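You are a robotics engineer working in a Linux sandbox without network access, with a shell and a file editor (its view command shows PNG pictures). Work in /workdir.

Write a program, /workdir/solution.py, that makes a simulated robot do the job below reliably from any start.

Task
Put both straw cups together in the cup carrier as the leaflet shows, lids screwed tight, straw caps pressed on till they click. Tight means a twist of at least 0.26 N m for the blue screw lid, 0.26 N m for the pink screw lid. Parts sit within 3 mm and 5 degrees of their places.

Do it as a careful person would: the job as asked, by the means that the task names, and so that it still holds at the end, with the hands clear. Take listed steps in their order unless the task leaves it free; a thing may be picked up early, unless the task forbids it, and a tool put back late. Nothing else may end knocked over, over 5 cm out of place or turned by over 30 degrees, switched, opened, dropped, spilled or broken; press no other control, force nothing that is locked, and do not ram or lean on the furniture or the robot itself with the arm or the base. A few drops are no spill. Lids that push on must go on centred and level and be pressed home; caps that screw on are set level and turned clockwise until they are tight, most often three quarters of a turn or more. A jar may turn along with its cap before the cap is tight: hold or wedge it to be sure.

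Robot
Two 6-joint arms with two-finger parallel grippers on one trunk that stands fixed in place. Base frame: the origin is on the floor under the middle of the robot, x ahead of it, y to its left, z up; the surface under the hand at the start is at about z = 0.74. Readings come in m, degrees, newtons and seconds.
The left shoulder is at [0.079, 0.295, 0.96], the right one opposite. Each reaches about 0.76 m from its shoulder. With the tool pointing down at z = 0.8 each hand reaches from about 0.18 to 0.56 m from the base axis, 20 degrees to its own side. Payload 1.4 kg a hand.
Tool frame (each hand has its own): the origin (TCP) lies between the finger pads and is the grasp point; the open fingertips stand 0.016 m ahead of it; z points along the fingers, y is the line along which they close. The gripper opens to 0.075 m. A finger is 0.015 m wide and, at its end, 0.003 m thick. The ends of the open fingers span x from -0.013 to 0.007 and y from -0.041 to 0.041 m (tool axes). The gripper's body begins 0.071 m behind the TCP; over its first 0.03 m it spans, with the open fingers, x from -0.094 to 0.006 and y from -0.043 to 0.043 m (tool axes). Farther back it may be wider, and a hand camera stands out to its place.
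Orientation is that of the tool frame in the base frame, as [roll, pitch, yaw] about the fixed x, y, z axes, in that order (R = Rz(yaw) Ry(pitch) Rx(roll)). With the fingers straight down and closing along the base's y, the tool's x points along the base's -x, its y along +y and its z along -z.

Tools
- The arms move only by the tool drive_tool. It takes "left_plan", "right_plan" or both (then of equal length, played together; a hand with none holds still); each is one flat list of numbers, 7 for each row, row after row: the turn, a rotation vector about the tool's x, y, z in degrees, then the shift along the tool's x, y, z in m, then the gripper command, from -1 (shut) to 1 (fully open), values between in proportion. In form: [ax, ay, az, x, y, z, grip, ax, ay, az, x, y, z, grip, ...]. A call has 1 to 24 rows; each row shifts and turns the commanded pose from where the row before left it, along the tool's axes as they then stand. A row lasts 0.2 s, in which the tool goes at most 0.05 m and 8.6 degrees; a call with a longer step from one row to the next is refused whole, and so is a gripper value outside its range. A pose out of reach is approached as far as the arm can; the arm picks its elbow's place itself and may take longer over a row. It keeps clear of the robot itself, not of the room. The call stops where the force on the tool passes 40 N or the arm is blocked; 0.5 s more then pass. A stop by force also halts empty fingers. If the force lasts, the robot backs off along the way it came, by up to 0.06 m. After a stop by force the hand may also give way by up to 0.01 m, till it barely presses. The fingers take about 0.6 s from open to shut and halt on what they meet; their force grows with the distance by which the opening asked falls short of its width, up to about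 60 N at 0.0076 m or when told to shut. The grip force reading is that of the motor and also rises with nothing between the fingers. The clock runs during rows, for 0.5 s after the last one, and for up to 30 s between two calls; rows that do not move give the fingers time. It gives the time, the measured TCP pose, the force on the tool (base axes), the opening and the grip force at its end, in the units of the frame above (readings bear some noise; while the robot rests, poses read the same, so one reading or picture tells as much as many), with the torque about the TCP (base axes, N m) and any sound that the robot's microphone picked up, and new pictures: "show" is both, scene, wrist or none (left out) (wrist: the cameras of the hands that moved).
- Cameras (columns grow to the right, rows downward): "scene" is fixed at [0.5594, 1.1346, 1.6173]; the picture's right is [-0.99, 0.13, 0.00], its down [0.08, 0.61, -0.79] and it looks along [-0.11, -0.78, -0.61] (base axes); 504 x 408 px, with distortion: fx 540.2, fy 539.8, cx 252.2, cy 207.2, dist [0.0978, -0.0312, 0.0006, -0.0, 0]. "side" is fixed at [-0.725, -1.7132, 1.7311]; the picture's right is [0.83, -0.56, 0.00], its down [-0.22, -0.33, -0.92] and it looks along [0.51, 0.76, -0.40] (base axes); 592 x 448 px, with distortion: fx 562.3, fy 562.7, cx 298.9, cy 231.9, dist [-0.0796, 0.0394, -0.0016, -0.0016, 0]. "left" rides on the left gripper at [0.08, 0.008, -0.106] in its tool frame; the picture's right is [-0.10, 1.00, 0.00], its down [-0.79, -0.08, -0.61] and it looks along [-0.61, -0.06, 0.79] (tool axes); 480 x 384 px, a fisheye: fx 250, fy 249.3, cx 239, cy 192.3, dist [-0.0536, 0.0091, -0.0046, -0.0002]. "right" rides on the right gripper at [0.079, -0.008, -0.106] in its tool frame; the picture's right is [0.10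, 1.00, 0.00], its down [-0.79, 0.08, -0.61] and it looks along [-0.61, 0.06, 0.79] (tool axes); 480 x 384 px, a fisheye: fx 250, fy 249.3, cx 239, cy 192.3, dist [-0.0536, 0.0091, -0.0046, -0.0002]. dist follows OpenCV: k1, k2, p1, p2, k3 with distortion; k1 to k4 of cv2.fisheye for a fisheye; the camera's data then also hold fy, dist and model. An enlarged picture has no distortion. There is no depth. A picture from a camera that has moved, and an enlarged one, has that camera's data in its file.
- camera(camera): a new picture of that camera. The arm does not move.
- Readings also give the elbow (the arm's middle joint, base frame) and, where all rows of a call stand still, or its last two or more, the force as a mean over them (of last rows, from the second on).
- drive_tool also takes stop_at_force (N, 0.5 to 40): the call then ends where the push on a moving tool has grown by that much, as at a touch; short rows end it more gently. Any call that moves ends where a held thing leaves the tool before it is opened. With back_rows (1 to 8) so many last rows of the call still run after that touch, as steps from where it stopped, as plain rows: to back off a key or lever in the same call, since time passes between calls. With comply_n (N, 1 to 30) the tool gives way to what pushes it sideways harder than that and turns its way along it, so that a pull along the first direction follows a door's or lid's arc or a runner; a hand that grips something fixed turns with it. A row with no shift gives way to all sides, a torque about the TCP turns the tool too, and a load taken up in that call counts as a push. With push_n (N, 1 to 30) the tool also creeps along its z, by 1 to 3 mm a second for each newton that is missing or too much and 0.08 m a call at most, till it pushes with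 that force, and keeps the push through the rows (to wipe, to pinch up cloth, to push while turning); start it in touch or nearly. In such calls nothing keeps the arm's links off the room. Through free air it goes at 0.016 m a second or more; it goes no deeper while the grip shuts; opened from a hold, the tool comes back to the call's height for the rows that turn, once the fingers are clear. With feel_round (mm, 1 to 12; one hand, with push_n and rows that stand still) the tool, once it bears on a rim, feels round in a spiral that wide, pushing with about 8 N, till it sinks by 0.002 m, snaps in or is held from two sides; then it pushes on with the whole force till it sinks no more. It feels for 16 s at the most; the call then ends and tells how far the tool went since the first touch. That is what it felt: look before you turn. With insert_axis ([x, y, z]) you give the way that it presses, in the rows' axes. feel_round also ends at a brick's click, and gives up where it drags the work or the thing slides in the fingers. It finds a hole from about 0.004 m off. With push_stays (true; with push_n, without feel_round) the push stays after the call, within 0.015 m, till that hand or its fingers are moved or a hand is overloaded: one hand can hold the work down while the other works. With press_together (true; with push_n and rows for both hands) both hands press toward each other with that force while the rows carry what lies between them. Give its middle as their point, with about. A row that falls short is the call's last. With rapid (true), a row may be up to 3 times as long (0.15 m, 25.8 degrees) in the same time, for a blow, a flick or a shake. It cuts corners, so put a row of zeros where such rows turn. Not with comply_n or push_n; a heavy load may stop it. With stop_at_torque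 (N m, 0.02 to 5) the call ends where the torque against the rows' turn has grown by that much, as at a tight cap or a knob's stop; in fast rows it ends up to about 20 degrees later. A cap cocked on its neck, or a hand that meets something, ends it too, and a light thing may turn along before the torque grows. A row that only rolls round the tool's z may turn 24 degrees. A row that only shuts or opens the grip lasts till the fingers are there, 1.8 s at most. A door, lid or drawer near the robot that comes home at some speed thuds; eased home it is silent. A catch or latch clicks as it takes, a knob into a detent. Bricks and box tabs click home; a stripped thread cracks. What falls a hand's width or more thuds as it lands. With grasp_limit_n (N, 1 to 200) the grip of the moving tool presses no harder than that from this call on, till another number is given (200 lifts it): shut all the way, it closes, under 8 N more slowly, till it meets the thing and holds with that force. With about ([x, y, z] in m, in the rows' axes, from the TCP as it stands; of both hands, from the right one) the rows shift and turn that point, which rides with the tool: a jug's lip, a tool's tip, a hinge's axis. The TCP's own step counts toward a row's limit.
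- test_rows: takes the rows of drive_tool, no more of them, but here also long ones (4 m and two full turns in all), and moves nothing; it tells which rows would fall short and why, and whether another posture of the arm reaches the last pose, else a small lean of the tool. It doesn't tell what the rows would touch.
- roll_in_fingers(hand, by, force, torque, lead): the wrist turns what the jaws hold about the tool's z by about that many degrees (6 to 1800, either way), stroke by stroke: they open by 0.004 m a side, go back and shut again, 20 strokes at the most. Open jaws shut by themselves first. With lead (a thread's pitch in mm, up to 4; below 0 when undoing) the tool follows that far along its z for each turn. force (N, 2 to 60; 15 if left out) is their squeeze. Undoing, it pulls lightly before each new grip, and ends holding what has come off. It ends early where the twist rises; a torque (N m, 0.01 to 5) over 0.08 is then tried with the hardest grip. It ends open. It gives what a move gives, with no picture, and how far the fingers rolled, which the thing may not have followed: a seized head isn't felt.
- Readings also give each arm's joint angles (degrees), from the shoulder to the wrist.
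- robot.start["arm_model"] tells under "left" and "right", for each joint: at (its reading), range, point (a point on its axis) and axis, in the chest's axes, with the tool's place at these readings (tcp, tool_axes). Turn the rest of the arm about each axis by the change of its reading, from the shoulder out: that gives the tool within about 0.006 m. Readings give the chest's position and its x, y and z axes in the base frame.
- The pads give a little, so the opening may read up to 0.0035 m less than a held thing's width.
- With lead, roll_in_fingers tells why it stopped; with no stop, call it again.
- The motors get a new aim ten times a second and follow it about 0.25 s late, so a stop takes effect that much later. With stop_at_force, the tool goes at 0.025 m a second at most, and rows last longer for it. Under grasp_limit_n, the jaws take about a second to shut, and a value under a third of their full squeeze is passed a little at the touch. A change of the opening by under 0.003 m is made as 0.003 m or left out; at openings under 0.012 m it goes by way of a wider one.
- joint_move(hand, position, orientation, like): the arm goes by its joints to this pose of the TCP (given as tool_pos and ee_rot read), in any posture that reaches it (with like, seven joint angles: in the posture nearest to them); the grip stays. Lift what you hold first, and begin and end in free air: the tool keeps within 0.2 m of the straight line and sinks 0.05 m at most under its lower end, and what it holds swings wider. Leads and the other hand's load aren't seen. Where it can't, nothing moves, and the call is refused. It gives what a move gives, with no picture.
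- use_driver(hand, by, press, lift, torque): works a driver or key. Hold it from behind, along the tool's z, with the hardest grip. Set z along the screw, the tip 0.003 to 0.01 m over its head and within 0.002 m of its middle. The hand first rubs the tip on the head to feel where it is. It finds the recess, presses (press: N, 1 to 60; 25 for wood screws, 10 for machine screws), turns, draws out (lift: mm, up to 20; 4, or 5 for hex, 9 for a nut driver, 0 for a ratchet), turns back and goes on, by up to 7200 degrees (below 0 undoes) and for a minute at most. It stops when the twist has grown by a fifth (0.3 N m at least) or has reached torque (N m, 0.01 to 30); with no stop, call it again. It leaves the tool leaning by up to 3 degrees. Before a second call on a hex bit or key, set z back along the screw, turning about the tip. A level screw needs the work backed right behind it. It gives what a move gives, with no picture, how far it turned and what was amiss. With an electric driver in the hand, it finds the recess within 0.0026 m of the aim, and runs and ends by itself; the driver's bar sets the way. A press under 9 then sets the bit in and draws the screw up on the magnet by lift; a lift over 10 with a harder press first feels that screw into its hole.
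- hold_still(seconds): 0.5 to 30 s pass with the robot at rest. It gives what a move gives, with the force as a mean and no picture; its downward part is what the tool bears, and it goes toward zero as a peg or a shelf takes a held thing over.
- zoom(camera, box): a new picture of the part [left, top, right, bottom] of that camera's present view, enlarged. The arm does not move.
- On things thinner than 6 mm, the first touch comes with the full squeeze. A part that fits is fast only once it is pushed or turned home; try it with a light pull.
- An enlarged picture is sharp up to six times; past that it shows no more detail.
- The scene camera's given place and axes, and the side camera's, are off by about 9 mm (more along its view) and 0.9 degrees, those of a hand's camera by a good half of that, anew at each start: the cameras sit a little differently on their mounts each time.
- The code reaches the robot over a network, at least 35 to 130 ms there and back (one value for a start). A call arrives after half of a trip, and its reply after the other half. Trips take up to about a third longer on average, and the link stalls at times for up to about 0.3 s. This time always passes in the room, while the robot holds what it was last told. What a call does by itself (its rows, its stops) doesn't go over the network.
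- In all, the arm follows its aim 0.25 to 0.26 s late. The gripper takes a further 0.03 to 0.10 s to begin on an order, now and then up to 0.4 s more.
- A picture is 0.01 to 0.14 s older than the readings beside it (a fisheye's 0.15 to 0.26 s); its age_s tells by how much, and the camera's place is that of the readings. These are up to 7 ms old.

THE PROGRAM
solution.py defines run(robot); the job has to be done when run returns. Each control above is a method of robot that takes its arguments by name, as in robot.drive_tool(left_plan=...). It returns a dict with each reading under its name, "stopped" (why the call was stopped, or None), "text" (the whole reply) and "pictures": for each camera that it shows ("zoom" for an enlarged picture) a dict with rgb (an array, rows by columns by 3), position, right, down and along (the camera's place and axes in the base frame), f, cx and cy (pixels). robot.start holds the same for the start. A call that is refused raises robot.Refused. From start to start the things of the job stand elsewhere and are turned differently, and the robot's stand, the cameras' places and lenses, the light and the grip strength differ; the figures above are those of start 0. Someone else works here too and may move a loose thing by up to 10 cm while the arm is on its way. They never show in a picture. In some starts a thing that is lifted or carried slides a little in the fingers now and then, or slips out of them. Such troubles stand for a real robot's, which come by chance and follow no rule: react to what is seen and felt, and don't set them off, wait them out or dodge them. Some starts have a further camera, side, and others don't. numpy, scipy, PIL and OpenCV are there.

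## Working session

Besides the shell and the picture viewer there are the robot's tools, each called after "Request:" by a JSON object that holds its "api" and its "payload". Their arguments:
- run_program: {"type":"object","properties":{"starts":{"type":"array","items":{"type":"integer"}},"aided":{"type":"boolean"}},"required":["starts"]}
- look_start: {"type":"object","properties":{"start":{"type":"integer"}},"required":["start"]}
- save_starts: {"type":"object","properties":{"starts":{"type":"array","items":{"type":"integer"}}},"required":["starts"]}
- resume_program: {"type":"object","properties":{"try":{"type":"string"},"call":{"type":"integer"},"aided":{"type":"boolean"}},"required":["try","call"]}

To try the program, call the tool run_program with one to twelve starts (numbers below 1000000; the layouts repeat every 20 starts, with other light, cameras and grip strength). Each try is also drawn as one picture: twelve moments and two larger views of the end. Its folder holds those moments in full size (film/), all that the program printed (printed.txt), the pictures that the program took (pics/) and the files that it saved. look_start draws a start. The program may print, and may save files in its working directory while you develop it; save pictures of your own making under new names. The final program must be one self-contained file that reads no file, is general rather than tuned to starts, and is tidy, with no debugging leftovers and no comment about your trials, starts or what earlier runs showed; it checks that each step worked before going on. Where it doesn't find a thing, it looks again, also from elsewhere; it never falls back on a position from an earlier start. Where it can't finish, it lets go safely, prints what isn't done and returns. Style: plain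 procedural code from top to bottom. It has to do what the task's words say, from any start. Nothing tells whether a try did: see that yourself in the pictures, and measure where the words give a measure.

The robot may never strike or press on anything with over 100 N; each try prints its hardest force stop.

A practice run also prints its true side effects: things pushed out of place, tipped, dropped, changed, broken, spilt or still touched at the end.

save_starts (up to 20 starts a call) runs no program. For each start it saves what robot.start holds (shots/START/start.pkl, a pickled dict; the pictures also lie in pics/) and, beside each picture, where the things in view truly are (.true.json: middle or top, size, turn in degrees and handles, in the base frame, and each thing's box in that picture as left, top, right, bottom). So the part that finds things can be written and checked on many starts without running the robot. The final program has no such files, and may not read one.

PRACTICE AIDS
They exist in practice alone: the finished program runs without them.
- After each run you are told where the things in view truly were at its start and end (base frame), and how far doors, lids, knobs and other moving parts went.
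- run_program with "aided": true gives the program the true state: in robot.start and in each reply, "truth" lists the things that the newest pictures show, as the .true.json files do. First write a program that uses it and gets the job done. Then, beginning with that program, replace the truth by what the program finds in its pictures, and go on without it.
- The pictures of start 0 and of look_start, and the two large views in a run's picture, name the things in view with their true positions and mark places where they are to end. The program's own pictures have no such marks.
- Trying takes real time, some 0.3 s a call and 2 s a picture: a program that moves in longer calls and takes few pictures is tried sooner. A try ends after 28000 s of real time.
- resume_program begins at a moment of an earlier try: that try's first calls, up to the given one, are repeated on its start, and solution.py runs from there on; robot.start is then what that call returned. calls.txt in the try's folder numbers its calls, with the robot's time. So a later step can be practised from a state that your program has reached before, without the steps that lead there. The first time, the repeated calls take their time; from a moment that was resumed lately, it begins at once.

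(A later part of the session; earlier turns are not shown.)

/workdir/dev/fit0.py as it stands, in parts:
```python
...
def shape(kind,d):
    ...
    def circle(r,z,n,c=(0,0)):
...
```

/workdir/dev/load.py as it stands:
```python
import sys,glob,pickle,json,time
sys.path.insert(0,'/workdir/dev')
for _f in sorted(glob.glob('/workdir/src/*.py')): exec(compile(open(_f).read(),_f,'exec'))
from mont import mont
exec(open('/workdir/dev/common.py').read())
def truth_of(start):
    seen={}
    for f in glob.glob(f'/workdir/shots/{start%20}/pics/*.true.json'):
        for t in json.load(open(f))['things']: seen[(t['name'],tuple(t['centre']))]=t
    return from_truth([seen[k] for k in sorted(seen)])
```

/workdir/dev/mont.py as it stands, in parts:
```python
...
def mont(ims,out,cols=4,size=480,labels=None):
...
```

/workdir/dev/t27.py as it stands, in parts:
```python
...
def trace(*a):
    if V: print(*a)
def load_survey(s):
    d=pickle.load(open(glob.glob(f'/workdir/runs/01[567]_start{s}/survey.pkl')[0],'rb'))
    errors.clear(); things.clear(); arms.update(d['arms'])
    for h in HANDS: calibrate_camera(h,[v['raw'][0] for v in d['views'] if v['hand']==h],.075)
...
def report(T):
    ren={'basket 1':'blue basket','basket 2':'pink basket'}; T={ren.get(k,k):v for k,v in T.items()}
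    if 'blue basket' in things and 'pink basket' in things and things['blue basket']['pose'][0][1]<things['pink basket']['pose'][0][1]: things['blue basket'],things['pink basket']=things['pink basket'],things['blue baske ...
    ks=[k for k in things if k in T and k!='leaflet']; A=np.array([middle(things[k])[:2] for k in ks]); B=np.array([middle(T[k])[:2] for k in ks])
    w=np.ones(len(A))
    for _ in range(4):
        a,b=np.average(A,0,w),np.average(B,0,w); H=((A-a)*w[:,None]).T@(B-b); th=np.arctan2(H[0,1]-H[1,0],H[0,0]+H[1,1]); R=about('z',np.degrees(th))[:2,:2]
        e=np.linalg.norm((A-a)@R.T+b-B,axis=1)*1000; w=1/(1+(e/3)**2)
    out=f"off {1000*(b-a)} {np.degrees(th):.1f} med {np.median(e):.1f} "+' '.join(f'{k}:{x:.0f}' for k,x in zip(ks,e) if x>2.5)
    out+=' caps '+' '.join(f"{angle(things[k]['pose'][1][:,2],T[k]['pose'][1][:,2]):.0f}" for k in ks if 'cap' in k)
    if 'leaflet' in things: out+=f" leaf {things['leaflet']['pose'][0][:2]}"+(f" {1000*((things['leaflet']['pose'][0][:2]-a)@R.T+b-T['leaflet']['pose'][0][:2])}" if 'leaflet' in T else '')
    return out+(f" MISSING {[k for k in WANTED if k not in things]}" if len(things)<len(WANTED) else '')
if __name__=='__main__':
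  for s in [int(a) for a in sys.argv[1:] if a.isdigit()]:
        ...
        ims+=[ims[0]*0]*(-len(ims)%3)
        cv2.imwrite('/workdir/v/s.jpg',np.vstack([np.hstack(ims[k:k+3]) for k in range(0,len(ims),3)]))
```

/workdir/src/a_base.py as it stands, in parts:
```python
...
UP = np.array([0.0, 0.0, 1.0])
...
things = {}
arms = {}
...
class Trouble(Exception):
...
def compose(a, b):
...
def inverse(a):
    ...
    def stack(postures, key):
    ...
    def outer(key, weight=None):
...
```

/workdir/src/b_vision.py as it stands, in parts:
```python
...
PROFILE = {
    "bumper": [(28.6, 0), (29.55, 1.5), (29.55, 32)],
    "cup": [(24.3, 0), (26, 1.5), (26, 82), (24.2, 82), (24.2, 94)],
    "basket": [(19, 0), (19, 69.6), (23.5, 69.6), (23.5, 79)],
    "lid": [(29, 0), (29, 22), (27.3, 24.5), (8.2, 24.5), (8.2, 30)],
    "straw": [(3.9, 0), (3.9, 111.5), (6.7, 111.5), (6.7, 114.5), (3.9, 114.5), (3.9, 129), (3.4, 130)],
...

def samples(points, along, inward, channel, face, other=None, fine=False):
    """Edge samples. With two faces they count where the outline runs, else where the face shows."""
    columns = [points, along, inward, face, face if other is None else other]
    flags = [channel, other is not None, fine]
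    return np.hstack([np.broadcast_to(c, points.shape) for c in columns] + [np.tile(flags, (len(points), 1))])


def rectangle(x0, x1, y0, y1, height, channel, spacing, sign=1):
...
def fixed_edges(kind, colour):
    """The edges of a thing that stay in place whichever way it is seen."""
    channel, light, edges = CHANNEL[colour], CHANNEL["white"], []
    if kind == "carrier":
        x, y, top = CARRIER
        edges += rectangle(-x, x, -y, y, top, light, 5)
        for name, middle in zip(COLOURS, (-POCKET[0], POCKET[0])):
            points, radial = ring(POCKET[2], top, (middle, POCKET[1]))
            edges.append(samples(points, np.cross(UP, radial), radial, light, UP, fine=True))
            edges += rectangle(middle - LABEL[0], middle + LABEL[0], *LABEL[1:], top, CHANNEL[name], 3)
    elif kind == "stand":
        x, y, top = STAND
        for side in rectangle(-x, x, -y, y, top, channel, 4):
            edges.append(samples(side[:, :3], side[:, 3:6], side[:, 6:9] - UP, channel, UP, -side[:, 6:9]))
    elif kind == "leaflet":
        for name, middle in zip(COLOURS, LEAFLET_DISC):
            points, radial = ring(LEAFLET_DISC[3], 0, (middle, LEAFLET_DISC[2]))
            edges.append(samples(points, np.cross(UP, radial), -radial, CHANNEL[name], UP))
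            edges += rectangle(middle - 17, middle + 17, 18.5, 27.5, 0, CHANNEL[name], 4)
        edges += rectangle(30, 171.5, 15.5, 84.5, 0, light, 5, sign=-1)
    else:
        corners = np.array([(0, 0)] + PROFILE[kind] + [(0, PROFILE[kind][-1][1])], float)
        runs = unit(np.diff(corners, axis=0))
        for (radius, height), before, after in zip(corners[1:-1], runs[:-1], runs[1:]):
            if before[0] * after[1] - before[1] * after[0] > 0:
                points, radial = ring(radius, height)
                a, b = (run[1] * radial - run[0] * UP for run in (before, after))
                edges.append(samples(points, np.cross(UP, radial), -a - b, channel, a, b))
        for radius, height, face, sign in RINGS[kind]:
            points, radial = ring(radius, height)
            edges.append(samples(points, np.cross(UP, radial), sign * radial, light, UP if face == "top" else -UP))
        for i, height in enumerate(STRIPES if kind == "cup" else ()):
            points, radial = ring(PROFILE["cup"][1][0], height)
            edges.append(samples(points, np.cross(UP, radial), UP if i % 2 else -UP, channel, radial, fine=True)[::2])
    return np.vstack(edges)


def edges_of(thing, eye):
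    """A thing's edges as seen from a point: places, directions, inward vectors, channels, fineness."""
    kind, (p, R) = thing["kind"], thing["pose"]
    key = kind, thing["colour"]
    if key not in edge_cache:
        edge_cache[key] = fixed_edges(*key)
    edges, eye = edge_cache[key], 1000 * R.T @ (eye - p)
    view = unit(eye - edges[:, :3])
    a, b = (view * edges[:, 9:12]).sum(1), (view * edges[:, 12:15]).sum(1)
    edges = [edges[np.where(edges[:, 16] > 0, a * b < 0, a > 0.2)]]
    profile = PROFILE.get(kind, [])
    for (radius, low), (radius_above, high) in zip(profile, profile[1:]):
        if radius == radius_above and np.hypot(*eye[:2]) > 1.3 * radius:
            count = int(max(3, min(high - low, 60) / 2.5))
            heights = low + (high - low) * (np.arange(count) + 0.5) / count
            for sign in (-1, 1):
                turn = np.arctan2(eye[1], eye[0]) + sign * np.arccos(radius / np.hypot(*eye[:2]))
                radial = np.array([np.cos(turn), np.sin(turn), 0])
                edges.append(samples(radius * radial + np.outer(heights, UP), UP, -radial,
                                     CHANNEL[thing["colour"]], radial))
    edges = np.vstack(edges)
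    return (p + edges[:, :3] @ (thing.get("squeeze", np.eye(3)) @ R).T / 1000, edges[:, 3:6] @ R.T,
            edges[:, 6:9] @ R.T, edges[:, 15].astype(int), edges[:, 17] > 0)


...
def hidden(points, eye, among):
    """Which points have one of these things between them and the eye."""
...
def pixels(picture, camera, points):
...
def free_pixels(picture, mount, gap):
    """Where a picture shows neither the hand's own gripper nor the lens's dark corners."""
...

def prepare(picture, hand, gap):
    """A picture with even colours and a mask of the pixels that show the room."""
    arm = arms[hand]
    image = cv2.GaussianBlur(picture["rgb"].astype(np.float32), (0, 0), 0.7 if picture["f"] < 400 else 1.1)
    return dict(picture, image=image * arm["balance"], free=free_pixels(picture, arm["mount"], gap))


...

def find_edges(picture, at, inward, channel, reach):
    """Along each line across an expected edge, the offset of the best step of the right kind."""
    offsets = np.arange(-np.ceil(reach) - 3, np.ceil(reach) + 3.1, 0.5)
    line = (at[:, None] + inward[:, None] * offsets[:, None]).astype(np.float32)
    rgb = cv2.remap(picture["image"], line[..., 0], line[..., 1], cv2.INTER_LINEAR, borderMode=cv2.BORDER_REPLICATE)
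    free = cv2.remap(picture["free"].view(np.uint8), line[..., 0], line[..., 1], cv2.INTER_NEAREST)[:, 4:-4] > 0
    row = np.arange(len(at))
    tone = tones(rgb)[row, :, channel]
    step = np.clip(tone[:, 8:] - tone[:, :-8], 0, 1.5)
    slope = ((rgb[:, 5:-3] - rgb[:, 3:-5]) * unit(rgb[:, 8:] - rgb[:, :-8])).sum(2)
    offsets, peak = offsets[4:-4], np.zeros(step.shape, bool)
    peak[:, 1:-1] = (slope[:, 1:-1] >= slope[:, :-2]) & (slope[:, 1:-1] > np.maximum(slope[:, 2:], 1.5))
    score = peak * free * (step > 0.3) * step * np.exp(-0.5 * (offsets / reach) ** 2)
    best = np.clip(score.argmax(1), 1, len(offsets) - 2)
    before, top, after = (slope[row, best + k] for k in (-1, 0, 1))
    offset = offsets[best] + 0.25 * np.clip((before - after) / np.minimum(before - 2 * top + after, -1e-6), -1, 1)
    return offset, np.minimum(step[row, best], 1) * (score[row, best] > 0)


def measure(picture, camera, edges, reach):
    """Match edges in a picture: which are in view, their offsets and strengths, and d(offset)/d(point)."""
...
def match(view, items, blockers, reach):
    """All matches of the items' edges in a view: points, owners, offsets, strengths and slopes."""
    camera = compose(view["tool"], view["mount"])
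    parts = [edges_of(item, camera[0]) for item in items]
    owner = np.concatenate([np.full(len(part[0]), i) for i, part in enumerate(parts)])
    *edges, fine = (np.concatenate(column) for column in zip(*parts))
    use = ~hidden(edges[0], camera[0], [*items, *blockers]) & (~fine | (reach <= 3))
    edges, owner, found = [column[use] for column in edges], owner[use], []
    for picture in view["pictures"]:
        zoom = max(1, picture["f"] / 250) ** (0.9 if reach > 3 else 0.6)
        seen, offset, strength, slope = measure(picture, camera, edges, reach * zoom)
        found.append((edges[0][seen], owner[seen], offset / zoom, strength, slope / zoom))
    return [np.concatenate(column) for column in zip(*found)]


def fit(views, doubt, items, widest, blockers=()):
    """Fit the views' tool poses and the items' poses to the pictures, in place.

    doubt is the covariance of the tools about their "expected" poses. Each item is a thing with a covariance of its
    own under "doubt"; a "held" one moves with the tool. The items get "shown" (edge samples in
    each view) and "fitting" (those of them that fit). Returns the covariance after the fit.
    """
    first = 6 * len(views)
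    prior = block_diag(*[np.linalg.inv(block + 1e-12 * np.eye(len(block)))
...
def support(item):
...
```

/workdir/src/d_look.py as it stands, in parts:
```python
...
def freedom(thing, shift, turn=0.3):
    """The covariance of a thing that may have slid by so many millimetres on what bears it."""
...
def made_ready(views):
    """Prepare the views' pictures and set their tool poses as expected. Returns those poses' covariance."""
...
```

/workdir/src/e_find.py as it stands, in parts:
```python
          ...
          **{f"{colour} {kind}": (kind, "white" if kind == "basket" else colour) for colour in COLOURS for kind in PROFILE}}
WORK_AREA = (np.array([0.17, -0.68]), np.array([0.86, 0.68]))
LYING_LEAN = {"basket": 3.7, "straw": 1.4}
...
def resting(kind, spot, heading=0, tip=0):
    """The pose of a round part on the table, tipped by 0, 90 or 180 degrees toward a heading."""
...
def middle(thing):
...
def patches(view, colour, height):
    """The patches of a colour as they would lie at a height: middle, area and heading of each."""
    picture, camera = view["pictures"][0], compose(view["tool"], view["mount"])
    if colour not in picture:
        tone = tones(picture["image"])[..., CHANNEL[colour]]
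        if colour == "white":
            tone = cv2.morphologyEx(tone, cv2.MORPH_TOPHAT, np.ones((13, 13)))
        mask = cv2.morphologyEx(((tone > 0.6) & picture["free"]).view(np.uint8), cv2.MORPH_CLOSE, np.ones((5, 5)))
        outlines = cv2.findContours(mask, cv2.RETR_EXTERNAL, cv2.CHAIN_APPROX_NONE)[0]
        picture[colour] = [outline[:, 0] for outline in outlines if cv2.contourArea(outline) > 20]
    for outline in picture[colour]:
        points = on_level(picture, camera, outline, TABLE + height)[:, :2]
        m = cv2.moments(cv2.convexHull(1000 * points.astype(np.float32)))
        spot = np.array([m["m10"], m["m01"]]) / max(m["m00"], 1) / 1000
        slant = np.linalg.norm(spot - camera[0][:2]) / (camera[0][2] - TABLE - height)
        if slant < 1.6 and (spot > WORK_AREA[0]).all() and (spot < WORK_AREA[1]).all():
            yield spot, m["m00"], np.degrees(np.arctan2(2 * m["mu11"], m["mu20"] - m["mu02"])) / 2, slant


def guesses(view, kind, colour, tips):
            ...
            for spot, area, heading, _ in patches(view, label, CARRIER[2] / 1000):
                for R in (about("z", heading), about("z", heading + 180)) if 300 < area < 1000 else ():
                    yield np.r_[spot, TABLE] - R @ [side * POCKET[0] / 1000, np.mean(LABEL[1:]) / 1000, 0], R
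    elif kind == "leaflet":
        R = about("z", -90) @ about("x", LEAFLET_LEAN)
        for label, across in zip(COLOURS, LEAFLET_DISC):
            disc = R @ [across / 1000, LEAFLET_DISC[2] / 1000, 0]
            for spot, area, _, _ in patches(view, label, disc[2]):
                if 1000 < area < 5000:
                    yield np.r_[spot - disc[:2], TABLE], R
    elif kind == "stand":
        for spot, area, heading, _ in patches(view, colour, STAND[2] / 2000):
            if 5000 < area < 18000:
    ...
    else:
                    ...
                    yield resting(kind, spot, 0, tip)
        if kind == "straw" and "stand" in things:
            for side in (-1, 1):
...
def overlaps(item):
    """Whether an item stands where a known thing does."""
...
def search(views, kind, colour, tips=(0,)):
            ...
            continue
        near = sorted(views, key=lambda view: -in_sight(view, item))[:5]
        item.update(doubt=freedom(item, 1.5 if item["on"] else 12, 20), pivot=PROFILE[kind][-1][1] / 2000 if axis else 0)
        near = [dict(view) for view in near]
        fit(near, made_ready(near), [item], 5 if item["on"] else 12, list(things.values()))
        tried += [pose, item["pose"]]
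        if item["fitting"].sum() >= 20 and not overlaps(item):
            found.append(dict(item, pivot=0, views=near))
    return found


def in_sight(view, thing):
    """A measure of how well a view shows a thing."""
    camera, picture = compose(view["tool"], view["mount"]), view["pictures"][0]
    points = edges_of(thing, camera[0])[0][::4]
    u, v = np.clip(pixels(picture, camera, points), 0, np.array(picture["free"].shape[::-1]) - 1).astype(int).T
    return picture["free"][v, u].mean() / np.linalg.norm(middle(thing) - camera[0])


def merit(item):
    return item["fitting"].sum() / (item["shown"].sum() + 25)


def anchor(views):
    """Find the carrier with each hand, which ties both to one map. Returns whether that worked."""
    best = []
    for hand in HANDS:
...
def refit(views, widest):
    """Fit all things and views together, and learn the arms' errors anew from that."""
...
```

```bash
cd /workdir && python3 - <<'EOF'
p='/workdir/src/e_find.py'; s=open(p).read()
old=s[s.index('        near = sorted(views, key=lambda view: -in_sight'):s.index('def merit(')]
new='''        item.update(doubt=freedom(item, 1.5 if item["on"] else 12, 20), pivot=PROFILE[kind][-1][1] / 2000 if axis else 0)
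        near = sorted(views, key=lambda view: -in_sight(view, item))
        tried.append(pose)
        for count in (1, 4)[:len(views)]:
            item.update(pose=pose, views=[dict(view) for view in near[:count]])
            fit(item["views"], made_ready(item["views"]), [item], 5 if item["on"] else 12, list(things.values()))
            if support(item) < 0.3 or overlaps(item):
                break
        else:
            found.append(dict(item, pivot=0))
        tried.append(item["pose"])
    return found


def in_sight(view, thing):
    """A measure of how well a view shows a thing."""
    camera, picture = compose(view["tool"], view["mount"]), view["pictures"][0]
    points = edges_of(thing, camera[0])[0][::4]
    u, v = np.clip(pixels(picture, camera, points), 0, np.array(picture["free"].shape[::-1]) - 1).astype(int).T
    clear = picture["free"][v, u] & ~hidden(points, camera[0], things.values())
    return clear.sum() / max(1, len(clear)) / np.linalg.norm(middle(thing) - camera[0])


'''
s=s.replace(old,new).replace("if 1000 < area < 5000:","if 1000 < area < 5000 and spot[0] > 0.55:")
open(p,'w').write(s)
p='/workdir/dev/t27.py'; s=open(p).read()
s=s.replace("    if V: print(*a)\n","    if V: print(*a)\n    if a[0]=='   cand': CAND.append(a)\nCAND=[]\n")
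s=s.replace("    if V:\n        ims","""    ok={};bad={}
    for c in CAND:
        k=c[1]; near=any(t['kind']==k and np.linalg.norm((t['pose'][0]-c[3])[:2])<.03 for t in things.values())
        if near: ok[k,c[2],round(c[3][1],1)]=max(ok.get((k,c[2],round(c[3][1],1)),0),c[4])
        else: bad[k]=max(bad.get(k,0),c[4])
    print('      ',' '.join(f"{k}:{min([v for kk,v in ok.items() if kk[0]==k],default=0):.2f}/{bad.get(k,0):.2f}" for k in ('leaflet','stand',*PROFILE))); CAND.clear()
    if V:
        ims""")
open(p,'w').write(s)
EOF
export OMP_NUM_THREADS=1 OPENBLAS_NUM_THREADS=1; (python3 dev/t27.py $(seq 20 29) > /tmp/a.txt 2>&1 &  python3 dev/t27.py $(seq 30 39) > /tmp/b.txt 2>&1; wait); cat /tmp/a.txt /tmp/b.txt
```

```text
20 1.0s 8.3s off [-1.97  7.96] 1.4 med 0.7 pink cap:3 caps 1 179 leaf [ 0.66 -0.02] [-1.53 -1.3 ] MISSING ['blue cup']
       leaflet:0.84/0.00 stand:0.60/0.54 bumper:0.76/0.62 cup:0.69/0.00 basket:0.83/0.00 lid:0.63/0.41 straw:0.72/0.00 cap:0.54/0.32
21 1.0s 7.4s off [ -5.41 -15.12] -1.0 med 0.7  caps 2 179 leaf [0.71 0.01] [-2.49 -0.3 ]
       leaflet:0.82/0.00 stand:0.69/0.42 bumper:0.74/0.44 cup:0.63/0.00 basket:0.80/0.00 lid:0.67/0.47 straw:0.79/0.00 cap:0.59/0.00
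22 1.0s 10.2s off [ 4.34 -6.37] -1.1 med 0.6  caps 178 3 leaf [ 0.68 -0.07] [-1.57  0.36]
       leaflet:0.77/0.00 stand:0.73/0.45 bumper:0.69/0.50 cup:0.53/0.00 basket:0.74/0.00 lid:0.67/0.41 straw:0.77/0.00 cap:0.35/0.00
23 1.0s 9.4s off [-6.84  0.55] 0.6 med 0.6  caps 179 2 leaf [ 0.67 -0.14] [-2.57  0.46] MISSING ['blue cup']
       leaflet:0.83/0.00 stand:0.75/0.31 bumper:0.68/0.49 cup:0.65/0.00 basket:0.83/0.00 lid:0.65/0.46 straw:0.78/0.00 cap:0.64/0.00
24 1.2s 9.7s off [-1.42 -0.27] -0.4 med 0.6  caps 2 0 leaf [ 0.66 -0.13] [-2.19 -0.87] MISSING ['pink basket']
       leaflet:0.81/0.00 stand:0.67/0.26 bumper:0.71/0.57 cup:0.58/0.00 basket:0.90/0.00 lid:0.66/0.49 straw:0.64/0.00 cap:0.65/0.00
25 1.2s 10.0s off [5.47 7.35] 2.1 med 0.7  caps 0 5 leaf [ 0.65 -0.03] [-2.47 -0.86]
       leaflet:0.82/0.00 stand:0.66/0.63 bumper:0.58/0.61 cup:0.61/0.00 basket:0.70/0.00 lid:0.64/0.46 straw:0.71/0.00 cap:0.52/0.00
26 0.7s 8.8s off [-5.92 -7.32] -1.8 med 1.4 stand:658 caps 2 leaf [ 0.69 -0.11] [-0.51  0.1 ] MISSING ['blue straw', 'pink straw', 'pink cap']
       leaflet:0.82/0.00 stand:0.67/0.60 bumper:0.65/0.47 cup:0.51/0.00 basket:0.73/0.00 lid:0.65/0.39 straw:0.00/0.00 cap:0.81/0.43
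27 1.1s 9.6s off [-3.95  1.55] 0.9 med 0.8 pink cap:5 caps 2 176 leaf [ 0.69 -0.07] [-1.68 -0.13] MISSING ['pink basket']
       leaflet:0.82/0.00 stand:0.69/0.57 bumper:0.74/0.40 cup:0.60/0.00 basket:0.73/0.00 lid:0.60/0.45 straw:0.73/0.00 cap:0.67/0.00
28 1.1s 11.2s off [-0.66 -2.51] -0.5 med 0.6  caps 1 10 leaf [0.69 0.04] [-1.77 -0.05]
       leaflet:0.72/0.00 stand:0.70/0.46 bumper:0.68/0.51 cup:0.64/0.00 basket:0.82/0.00 lid:0.68/0.38 straw:0.66/0.00 cap:0.60/0.48
29 1.3s 9.5s off [-4.41 -0.67] 0.3 med 0.7  caps 3 leaf [ 0.68 -0.06] [-1.79 -1.18] MISSING ['pink cap']
       leaflet:0.72/0.00 stand:0.55/0.34 bumper:0.71/0.49 cup:0.58/0.00 basket:0.64/0.00 lid:0.71/0.37 straw:0.67/0.00 cap:0.82/0.42
30 1.1s 9.5s off [4.64 0.17] -0.4 med 0.5  caps 1 1 leaf [0.68 0.14] [-1.9   0.66] MISSING ['blue cup']
       leaflet:0.86/0.00 stand:0.70/0.45 bumper:0.75/0.45 cup:0.68/0.00 basket:0.79/0.00 lid:0.69/0.41 straw:0.67/0.00 cap:0.54/0.26
31 1.0s 9.0s off [-7.9   8.14] 1.1 med 0.7 blue cap:3 caps 179 2 leaf [ 0.8  -0.03]
       leaflet:0.79/0.00 stand:0.72/0.46 bumper:0.70/0.43 cup:0.61/0.00 basket:0.82/0.00 lid:0.67/0.47 straw:0.76/0.00 cap:0.58/0.31
32 1.0s 10.7s off [-0.91 -0.42] 0.3 med 0.6  caps 177 0 leaf [ 0.68 -0.12] [-1.96 -1.03]
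       leaflet:0.85/0.00 stand:0.71/0.69 bumper:0.61/0.43 cup:0.57/0.00 basket:0.73/0.00 lid:0.70/0.43 straw:0.71/0.00 cap:0.51/0.00
33 1.0s 9.3s off [ 0.83 -3.57] -0.8 med 0.8  caps 1 3 leaf [ 0.74 -0.09] [-1.62  0.44]
       leaflet:0.75/0.00 stand:0.66/0.52 bumper:0.71/0.57 cup:0.60/0.00 basket:0.81/0.00 lid:0.66/0.44 straw:0.60/0.00 cap:0.36/0.00
34 1.3s 10.8s off [0.73 5.71] 0.8 med 0.6  caps 180 168 leaf [ 0.67 -0.11] [-1.04  0.03] MISSING ['pink basket']
       leaflet:0.83/0.00 stand:0.77/0.55 bumper:0.77/0.44 cup:0.62/0.00 basket:0.88/0.00 lid:0.66/0.45 straw:0.73/0.00 cap:0.34/0.00
35 1.0s 8.4s off [ 3.38 -3.05] -0.7 med 0.7 blue cap:3 caps 177 5 leaf [0.74 0.03] [-2.46 -0.54]
       leaflet:0.79/0.00 stand:0.69/0.00 bumper:0.65/0.43 cup:0.59/0.00 basket:0.66/0.00 lid:0.67/0.45 straw:0.62/0.00 cap:0.63/0.00
36 1.3s 10.7s off [6.7  1.74] 0.5 med 0.4  caps 1 1 leaf [ 0.67 -0.07] [-2.45 -1.  ] MISSING ['blue cup']
       leaflet:0.80/0.00 stand:0.78/0.50 bumper:0.64/0.46 cup:0.65/0.00 basket:0.79/0.26 lid:0.63/0.42 straw:0.74/0.00 cap:0.69/0.00
37 1.2s 10.0s off [1.21 9.64] 0.9 med 0.7 blue cup:3 caps 177 2 leaf [ 0.68 -0.04] [-1.7 -1.4]
       leaflet:0.81/0.00 stand:0.67/0.47 bumper:0.62/0.49 cup:0.53/0.00 basket:0.75/0.00 lid:0.69/0.53 straw:0.75/0.00 cap:0.65/0.00
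38 1.1s 10.2s off [-0.88  4.02] 0.6 med 0.7  caps 1 0 leaf [ 0.68 -0.08] [-1.6  -0.15]
       leaflet:0.81/0.00 stand:0.74/0.00 bumper:0.77/0.38 cup:0.67/0.00 basket:0.77/0.00 lid:0.69/0.44 straw:0.78/0.00 cap:0.55/0.00
39 1.5s 11.3s off [-10.6    6.83] 0.8 med 0.4 blue basket:504 pink cap:832 caps 1 7 leaf [0.64 0.04] [-2.17  0.62] MISSING ['pink basket']
       leaflet:0.78/0.00 stand:0.67/0.46 bumper:0.73/0.46 cup:0.56/0.00 basket:0.78/0.00 lid:0.64/0.00 straw:0.72/0.00 cap:0.58/0.58
```

```bash
cd /workdir && cat > dev/t28.py <<'EOF'
src=open('/workdir/dev/t27.py').read().split("if __name__")[0]; exec(src)
# place truth things, calibrate views on them, then look at which edge samples fit
def with_truth(s):
    views,T=load_survey(s); anchor(views); refit(views,12)
    ren={'basket 1':'blue basket','basket 2':'pink basket'}; T={ren.get(k,k):v for k,v in T.items()}
    X=compose(things['carrier']['pose'],inverse(T['carrier']['pose']))
    for k,t in T.items(): things[k]=dict(t,pose=compose(X,t['pose']))
    refit(views,9); refit(views,5); return views
if __name__=='__main__':
    tiles=[]
    for s,names in eval(sys.argv[1]):
        views=with_truth(s)
        for name in names:
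            t=things[name]
            for v in sorted(views,key=lambda v:-in_sight(v,t))[:2]:
                pic=v['pictures'][0]; cam=compose(v['tool'],v['mount'])
                P,own,off,st,sl=match(v,[t],[x for x in things.values() if x is not t],2)
                c=pixels(pic,cam,middle(t))[0]; r=max(16,int(abs(pixels(pic,cam,P)-c).max())+6); sc=100/r
                M=np.array([[sc,0,100-c[0]*sc],[0,sc,100-c[1]*sc]]); im=cv2.warpAffine(np.clip(pic['rgb'][:,:,::-1]*1.2,0,255).astype(np.uint8),M,(200,200),flags=cv2.INTER_CUBIC)
                for u,o,g in zip(pixels(pic,cam,P),off,st): cv2.circle(im,tuple(np.round((M@[*u,1])*16).astype(int)),16,(0,255,0) if g>0 and abs(o)<1 else (0,0,255),-1,cv2.LINE_AA,4)
                for col in ('blue','pink','white','wood'):
                    if col==t['colour']:
                        list(patches(v,col,0))
                        for o in pic[col]: cv2.polylines(im,[np.round(np.c_[o,np.ones(len(o))]@M.T).astype(np.int32)],True,(0,255,255),1)
                tiles.append(im[::-1,::-1].copy()); cv2.putText(tiles[-1],f'{s} {name}',(2,12),0,.4,(255,255,255),1)
    mont(tiles,'/workdir/v/s.jpg',8,200)
EOF
python3 dev/t28.py "[(20,['blue cup','pink cup','blue lid','pink lid']),(23,['blue cup']),(24,['pink basket','blue basket']),(27,['pink basket']),(26,['stand','pink cap']),(29,['pink cap']),(39,['blue basket','pink cap','pink bumper']),(34,['pink basket','pink cap'])]"
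```

```text
(no output)
```

View /workdir/v/s.jpg

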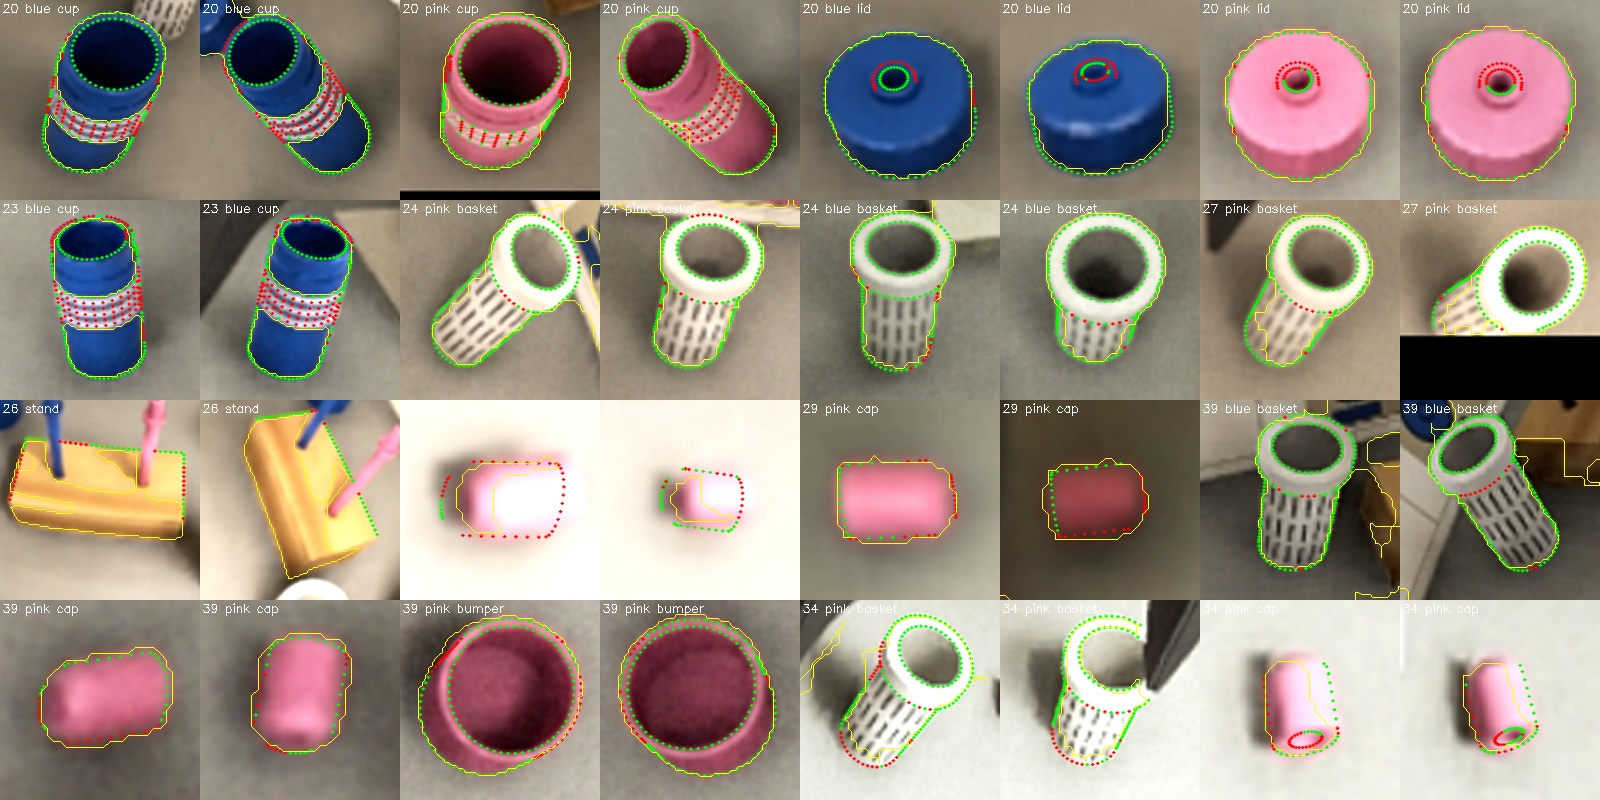

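```bash
cd /workdir && python3 - <<'EOF'
p='/workdir/src/b_vision.py'; s=open(p).read()
old=s[s.index('        for side in rectangle(-x, x, -y, y, top, channel, 4):'):s.index('    elif kind == "leaflet":')]
new='''        for height, face in ((top, UP), (0, -UP)):
            for side in rectangle(-x, x, -y, y, height, channel, 4):
                edges.append(samples(side[:, :3], side[:, 3:6], side[:, 6:9] - face, channel, face, -side[:, 6:9]))
        for corner in np.array([(x, y, 0), (-x, y, 0), (x, -y, 0), (-x, -y, 0)]):
            points = corner + np.outer(np.linspace(3, top - 3, 8), UP)
            edges.append(samples(points, UP, -np.sign(corner), channel, *np.diag(np.sign(corner))[:2]))
'''
s=s.replace(old,new)
old=s[s.index('def prepare('):s.index('def find_edges(')]
new='''def glare(rgb):
    """How near pixels are to being burnt out, from 0 to 1."""
    return np.clip((rgb.mean(-1) - 205) / 40, 0, 1)


def prepare(picture, hand, gap):
    """A picture with even colours and a mask of the pixels that show the room."""
    arm = arms[hand]
    image = cv2.GaussianBlur(picture["rgb"].astype(np.float32), (0, 0), 0.7 if picture["f"] < 400 else 1.1)
    return dict(picture, image=image * (1 + (arm["balance"] - 1) * (1 - glare(image))[..., None]),
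                free=free_pixels(picture, arm["mount"], gap))


def tones(rgb):
    """How blue, how pink, how bright and how wood-coloured pixels are; a part's edge steps by about 1."""
    r, g, b = np.moveaxis(rgb, -1, 0)
    total, washed = r + g + b + 30, 1 + 1.7 * glare(rgb)
    return np.stack([np.clip((b - r) / total / 0.25, 0, 1),
                     np.clip((r - g + np.minimum(b - g, 0)) / total / 0.09 * washed, 0, 1),
                     np.log(r + g + 20) / 0.22,
                     np.clip(np.minimum(r - b, 2.2 * (g - b)) / total / 0.28, 0, 1.5)], -1)


'''
s=s.replace(old,new)
old=s[s.index('    use = ~hidden(edges[0], camera[0], [*items, *blockers])'):s.index('def fit(')]
new='''    clear, distance, found = ~hidden(edges[0], camera[0], [*items, *blockers]), np.linalg.norm(edges[0] - camera[0], axis=1), []
    for picture in view["pictures"]:
        zoom = max(1, picture["f"] / 250) ** (0.9 if reach > 3 else 0.6)
        use = np.flatnonzero(clear & (grain * picture["f"] / distance > 1) & ((grain == 1) | (reach <= 3)))
        seen, offset, strength, slope = measure(picture, camera, [column[use] for column in edges], reach * zoom)
        found.append((edges[0][use[seen]], owner[use[seen]], offset / zoom, strength, slope / zoom))
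    return [np.concatenate(column) for column in zip(*found)]


'''
s=s.replace(old,new).replace("*edges, fine = (","*edges, grain = (")
s=s.replace('''def samples(points, along, inward, channel, face, other=None, fine=False):
    """Edge samples. With two faces they count where the outline runs, else where the face shows."""''','''def samples(points, along, inward, channel, face, other=None, grain=1):
    """Edge samples. With two faces they count where the outline runs, else where the face shows.

    Fine edges have a grain (m): they count only in a close fit, and where a pixel is smaller than that.
    """''').replace("flags = [channel, other is not None, fine]","flags = [channel, other is not None, grain]")
s=s.replace("radial, light, UP, fine=True))","radial, light, UP, grain=0.002))").replace("channel, radial, fine=True)[::2])","channel, radial, grain=0.0005)[::2])")
s=s.replace("edges[:, 15].astype(int), edges[:, 17] > 0)","edges[:, 15].astype(int), edges[:, 17])").replace("inward vectors, channels, fineness","inward vectors, channels, grains")
s=s.replace('''                edges.append(samples(points, np.cross(UP, radial), -a - b, channel, a, b))''','''                grain = 1 if radius > 0.5 * max(PROFILE[kind])[0] else 0.0004
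                edges.append(samples(points, np.cross(UP, radial), -a - b, channel, a, b, grain))''')
open(p,'w').write(s)

p='/workdir/src/e_find.py'; s=open(p).read()
old=s[s.index('        mask = cv2.morphologyEx(((tone > 0.6)'):s.index('    for outline in picture[colour]:')]
new='''        picture[colour] = []
        for level in (0.35, 0.6, 0.9):
            mask = cv2.morphologyEx(((tone > level) & picture["free"]).view(np.uint8), cv2.MORPH_CLOSE, np.ones((5, 5)))
            outlines = cv2.findContours(mask, cv2.RETR_LIST, cv2.CHAIN_APPROX_SIMPLE)[0]
            picture[colour] += [outline[:, 0] for outline in outlines if cv2.contourArea(outline) > 20]
'''
s=s.replace(old,new)
s=s.replace('''        if kind == "straw" and "stand" in things:''','''        for spot, area, _, _ in patches(view, colour, length / 1000) if kind in ("cup", "basket") and 0 in tips else ():
            if 0.3 < area / (0.79 * width ** 2) < 1.4:
                yield resting(kind, spot)
        if kind == "straw" and "stand" in things:''')
s=s.replace("WORK_AREA = (np.array([0.17, -0.68]), np.array([0.86, 0.68]))","WORK_AREA = (np.array([0.18, -0.64]), np.array([0.85, 0.64]))")
open(p,'w').write(s)
EOF
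export OMP_NUM_THREADS=1 OPENBLAS_NUM_THREADS=1; (python3 dev/t27.py $(seq 20 29) > /tmp/a.txt 2>&1 &  python3 dev/t27.py $(seq 30 39) > /tmp/b.txt 2>&1; wait); cat /tmp/a.txt /tmp/b.txt | sed 's/off \[[^]]*\]//; s/leaf \[[^]]*\]//'
```

```text
20 1.5s 12.9s  1.4 med 0.8 pink cap:3 caps 1 179  [-1.62 -1.45]
       leaflet:0.84/0.00 stand:0.68/0.00 bumper:0.78/0.63 cup:0.75/0.00 basket:0.82/0.00 lid:0.68/0.48 straw:0.71/0.00 cap:0.55/0.00
21 1.3s 14.2s  -1.0 med 0.8  caps 2 179  [-2.51 -0.29]
       leaflet:0.82/0.00 stand:0.73/0.36 bumper:0.74/0.43 cup:0.75/0.00 basket:0.80/0.00 lid:0.75/0.53 straw:0.79/0.00 cap:0.57/0.27
22 1.7s 19.8s  -0.9 med 0.6  caps 178 3  [-1.38  0.31]
       leaflet:0.77/0.00 stand:0.77/0.30 bumper:0.68/0.49 cup:0.67/0.00 basket:0.75/0.31 lid:0.75/0.46 straw:0.79/0.00 cap:0.38/0.00
23 1.7s 17.9s  0.5 med 0.6  caps 179 2  [-2.48  0.51]
       leaflet:0.83/0.00 stand:0.76/0.33 bumper:0.67/0.49 cup:0.70/0.30 basket:0.84/0.33 lid:0.74/0.52 straw:0.78/0.00 cap:0.65/0.25
24 1.9s 17.9s  -0.4 med 0.6  caps 2 0  [-1.64 -0.89]
       leaflet:0.82/0.00 stand:0.75/0.00 bumper:0.71/0.58 cup:0.72/0.00 basket:0.88/0.00 lid:0.74/0.54 straw:0.64/0.00 cap:0.67/0.00
25 1.8s 15.9s  1.9 med 0.7  caps 0 5  [-2.47 -0.83]
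       leaflet:0.82/0.00 stand:0.71/0.31 bumper:0.59/0.60 cup:0.72/0.00 basket:0.69/0.29 lid:0.75/0.51 straw:0.70/0.00 cap:0.51/0.00
26 1.6s 17.3s  -1.9 med 1.1  caps 1 4  [-0.7   0.18]
       leaflet:0.82/0.00 stand:0.59/0.37 bumper:0.65/0.49 cup:0.68/0.00 basket:0.74/0.00 lid:0.73/0.45 straw:0.62/0.00 cap:0.51/0.00
27 1.6s 17.6s  0.7 med 0.8 pink cap:5 caps 2 175  [-1.57 -0.29]
       leaflet:0.82/0.00 stand:0.71/0.35 bumper:0.73/0.40 cup:0.73/0.00 basket:0.73/0.00 lid:0.68/0.52 straw:0.73/0.00 cap:0.66/0.00
28 1.4s 17.2s  -0.5 med 0.6  caps 1 10  [-1.7  -0.06]
       leaflet:0.72/0.00 stand:0.67/0.00 bumper:0.67/0.51 cup:0.77/0.00 basket:0.83/0.00 lid:0.75/0.44 straw:0.65/0.00 cap:0.62/0.46
29 1.8s 16.5s  0.2 med 0.7  caps 3 4  [-2.   -1.18]
       leaflet:0.71/0.00 stand:0.55/0.00 bumper:0.72/0.49 cup:0.74/0.00 basket:0.65/0.29 lid:0.79/0.42 straw:0.66/0.00 cap:0.46/0.00
30 1.7s 17.1s  -0.2 med 0.5  caps 0 2  [-1.86  0.74]
       leaflet:0.87/0.00 stand:0.77/0.34 bumper:0.75/0.46 cup:0.71/0.00 basket:0.79/0.00 lid:0.77/0.47 straw:0.68/0.00 cap:0.53/0.00
31 1.6s 17.7s  0.9 med 0.6 blue cap:3 caps 179 1 
       leaflet:0.78/0.00 stand:0.70/0.00 bumper:0.70/0.41 cup:0.76/0.00 basket:0.85/0.00 lid:0.73/0.54 straw:0.75/0.00 cap:0.58/0.32
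32 1.9s 19.2s  0.4 med 0.7 blue basket:3 caps 2 0  [-1.64 -1.24]
       leaflet:0.85/0.00 stand:0.76/0.37 bumper:0.58/0.42 cup:0.72/0.00 basket:0.71/0.32 lid:0.76/0.44 straw:0.70/0.00 cap:0.51/0.00
33 1.6s 17.0s  -0.7 med 0.9  caps 2 3  [-1.56  0.54]
       leaflet:0.75/0.00 stand:0.46/0.34 bumper:0.72/0.56 cup:0.82/0.00 basket:0.81/0.00 lid:0.74/0.50 straw:0.61/0.00 cap:0.35/0.26
34 2.5s 19.5s  0.9 med 0.6  caps 179 169  [-1.04  0.  ]
       leaflet:0.83/0.00 stand:0.75/0.33 bumper:0.77/0.45 cup:0.76/0.00 basket:0.72/0.31 lid:0.75/0.50 straw:0.72/0.00 cap:0.35/0.25
35 1.4s 14.0s  -0.7 med 0.7 blue cap:3 caps 178 5  [-2.38 -0.51]
       leaflet:0.80/0.00 stand:0.76/0.37 bumper:0.64/0.42 cup:0.71/0.00 basket:0.66/0.00 lid:0.78/0.51 straw:0.61/0.00 cap:0.66/0.00
36 1.8s 18.0s  0.3 med 0.4  caps 1 0  [-2.22 -1.01]
       leaflet:0.81/0.00 stand:0.83/0.32 bumper:0.64/0.46 cup:0.73/0.00 basket:0.79/0.00 lid:0.72/0.49 straw:0.75/0.00 cap:0.39/0.31
37 1.6s 16.5s  0.9 med 0.7 blue cup:3 caps 178 1  [-1.75 -1.45]
       leaflet:0.81/0.00 stand:0.72/0.36 bumper:0.61/0.49 cup:0.62/0.00 basket:0.74/0.32 lid:0.77/0.60 straw:0.75/0.00 cap:0.54/0.00
38 1.5s 16.9s  0.6 med 0.7  caps 1 0  [-1.59 -0.17]
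       leaflet:0.81/0.00 stand:0.77/0.37 bumper:0.77/0.37 cup:0.79/0.00 basket:0.77/0.26 lid:0.76/0.53 straw:0.78/0.00 cap:0.57/0.29
39 1.9s 19.2s  0.9 med 0.4 pink cap:832 caps 1 7  [-2.03  0.75]
       leaflet:0.79/0.00 stand:0.72/0.00 bumper:0.74/0.46 cup:0.68/0.00 basket:0.77/0.29 lid:0.73/0.45 straw:0.71/0.00 cap:0.60/0.57
```

```bash
cd /workdir && export OMP_NUM_THREADS=1 OPENBLAS_NUM_THREADS=1; python3 dev/t27.py 39 -v | grep "cap pink" | head -8; python3 dev/t27.py 28 -v | grep "cand cap" | head -30 | awk '{print $2,$3,$4,$5,$6,$7,$8,$9}' | sort | uniq | head -20; python3 -m cProfile -s cumtime dev/t27.py 39 2>&1 | grep -E "e_find|b_vision|a_base|d_look|c_motion" | head -24
```

```text
   cand cap pink [0.47 0.61 0.75] 0.6 [42  0  0  0] pink cap
   cand cap pink [ 0.52 -0.22  0.75] 0.57 [42 42 40 42] None
   cand cap pink [ 0.52 -0.22  0.75] 0.57 [42 42 42 40] None
   cand cap pink [0.47 0.61 0.75] 0.57 [42  0  0  0] None
   cand cap pink [ 0.52 -0.22  0.75] 0.54 [42 42 42 40] None
   cand cap pink [ 0.5  -0.22  0.75] 0.43 [60 60 52 61] None
   cand cap pink [0.38 0.61 0.75] 0.4 [58  0  0  0] None
   cand cap pink [ 0.52 -0.22  0.75] 0.37 [42 38 42 28] None
cap blue [0.45 0.44 0.75] 0.49 [58 60
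cap blue [0.45 0.44 0.75] 0.51 [58 60
cap blue [0.46 0.42 0.75] 0.63 [40 42
cap blue [0.46 0.42 0.75] 0.68 [39 42
cap blue [0.46 0.45 0.75] 0.85 [42 39
cap blue [0.46 0.45 0.75] 0.86 [42 39
cap blue [0.47 0.43 0.75] 0.39 [42 42
cap pink [ 0.37 -0.64 0.75] 0.36 [61
cap pink [ 0.37 -0.64 0.75] 0.37 [61
cap pink [ 0.38 -0.64 0.75] 0.46 [62
cap pink [ 0.4 -0.64 0.75] 0.36 [42
cap pink [ 0.41 -0.64 0.75] 0.39 [42
cap pink [ 0.58 -0.33 0.75] 0.47 [61
cap pink [ 0.58 -0.34 0.75] 0.44 [61
cap pink [ 0.59 -0.32 0.75] 0.58 [42
cap pink [ 0.59 -0.32 0.75] 0.62 [42
cap pink [ 0.59 -0.34 0.75] 0.52 [42
cap pink [ 0.59 -0.34 0.75] 0.61 [42
cap pink [ 0.59 -0.34 0.75] 0.62 [42
cap pink [ 0.6 -0.32 0.75] 0.42 [42
       25    0.024    0.001   23.321    0.933 e_find.py:87(search)
        2    0.001    0.000   20.984   10.492 e_find.py:160(identify)
      583    2.225    0.004   20.729    0.036 b_vision.py:304(fit)
     7776    0.452    0.000   16.417    0.002 b_vision.py:289(match)
     7796    0.592    0.000    7.729    0.001 b_vision.py:266(measure)
    12459    4.183    0.000    7.165    0.001 b_vision.py:144(hidden)
     7168    1.294    0.000    4.791    0.001 b_vision.py:247(find_edges)
    14307    1.353    0.000    4.237    0.000 b_vision.py:107(edges_of)
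     4683    0.007    0.000    3.924    0.001 e_find.py:98(<lambda>)
     4683    0.091    0.000    3.917    0.001 e_find.py:111(in_sight)
        3    0.002    0.001    3.650    1.217 e_find.py:142(refit)
        1    0.000    0.000    2.369    2.369 e_find.py:124(anchor)
    38302    0.237    0.000    2.092    0.000 b_vision.py:45(samples)
    34053    0.169    0.000    1.838    0.000 b_vision.py:186(pixels)
     7216    0.543    0.000    1.822    0.000 b_vision.py:237(tones)
    34053    0.573    0.000    1.614    0.000 b_vision.py:174(project)
     2317    0.008    0.000    1.258    0.001 e_find.py:45(guesses)
     4547    0.087    0.000    1.164    0.000 e_find.py:24(patches)
     7228    0.051    0.000    0.946    0.000 b_vision.py:224(glare)
    32322    0.218    0.000    0.918    0.000 a_base.py:41(unit)
     7106    0.228    0.000    0.711    0.000 b_vision.py:190(on_level)
        1    0.000    0.000    0.394    0.394 a_base.py:1(<module>)
     2336    0.008    0.000    0.393    0.000 e_find.py:80(overlaps)
    11624    0.022    0.000    0.347    0.000 e_find.py:83(<genexpr>)
```

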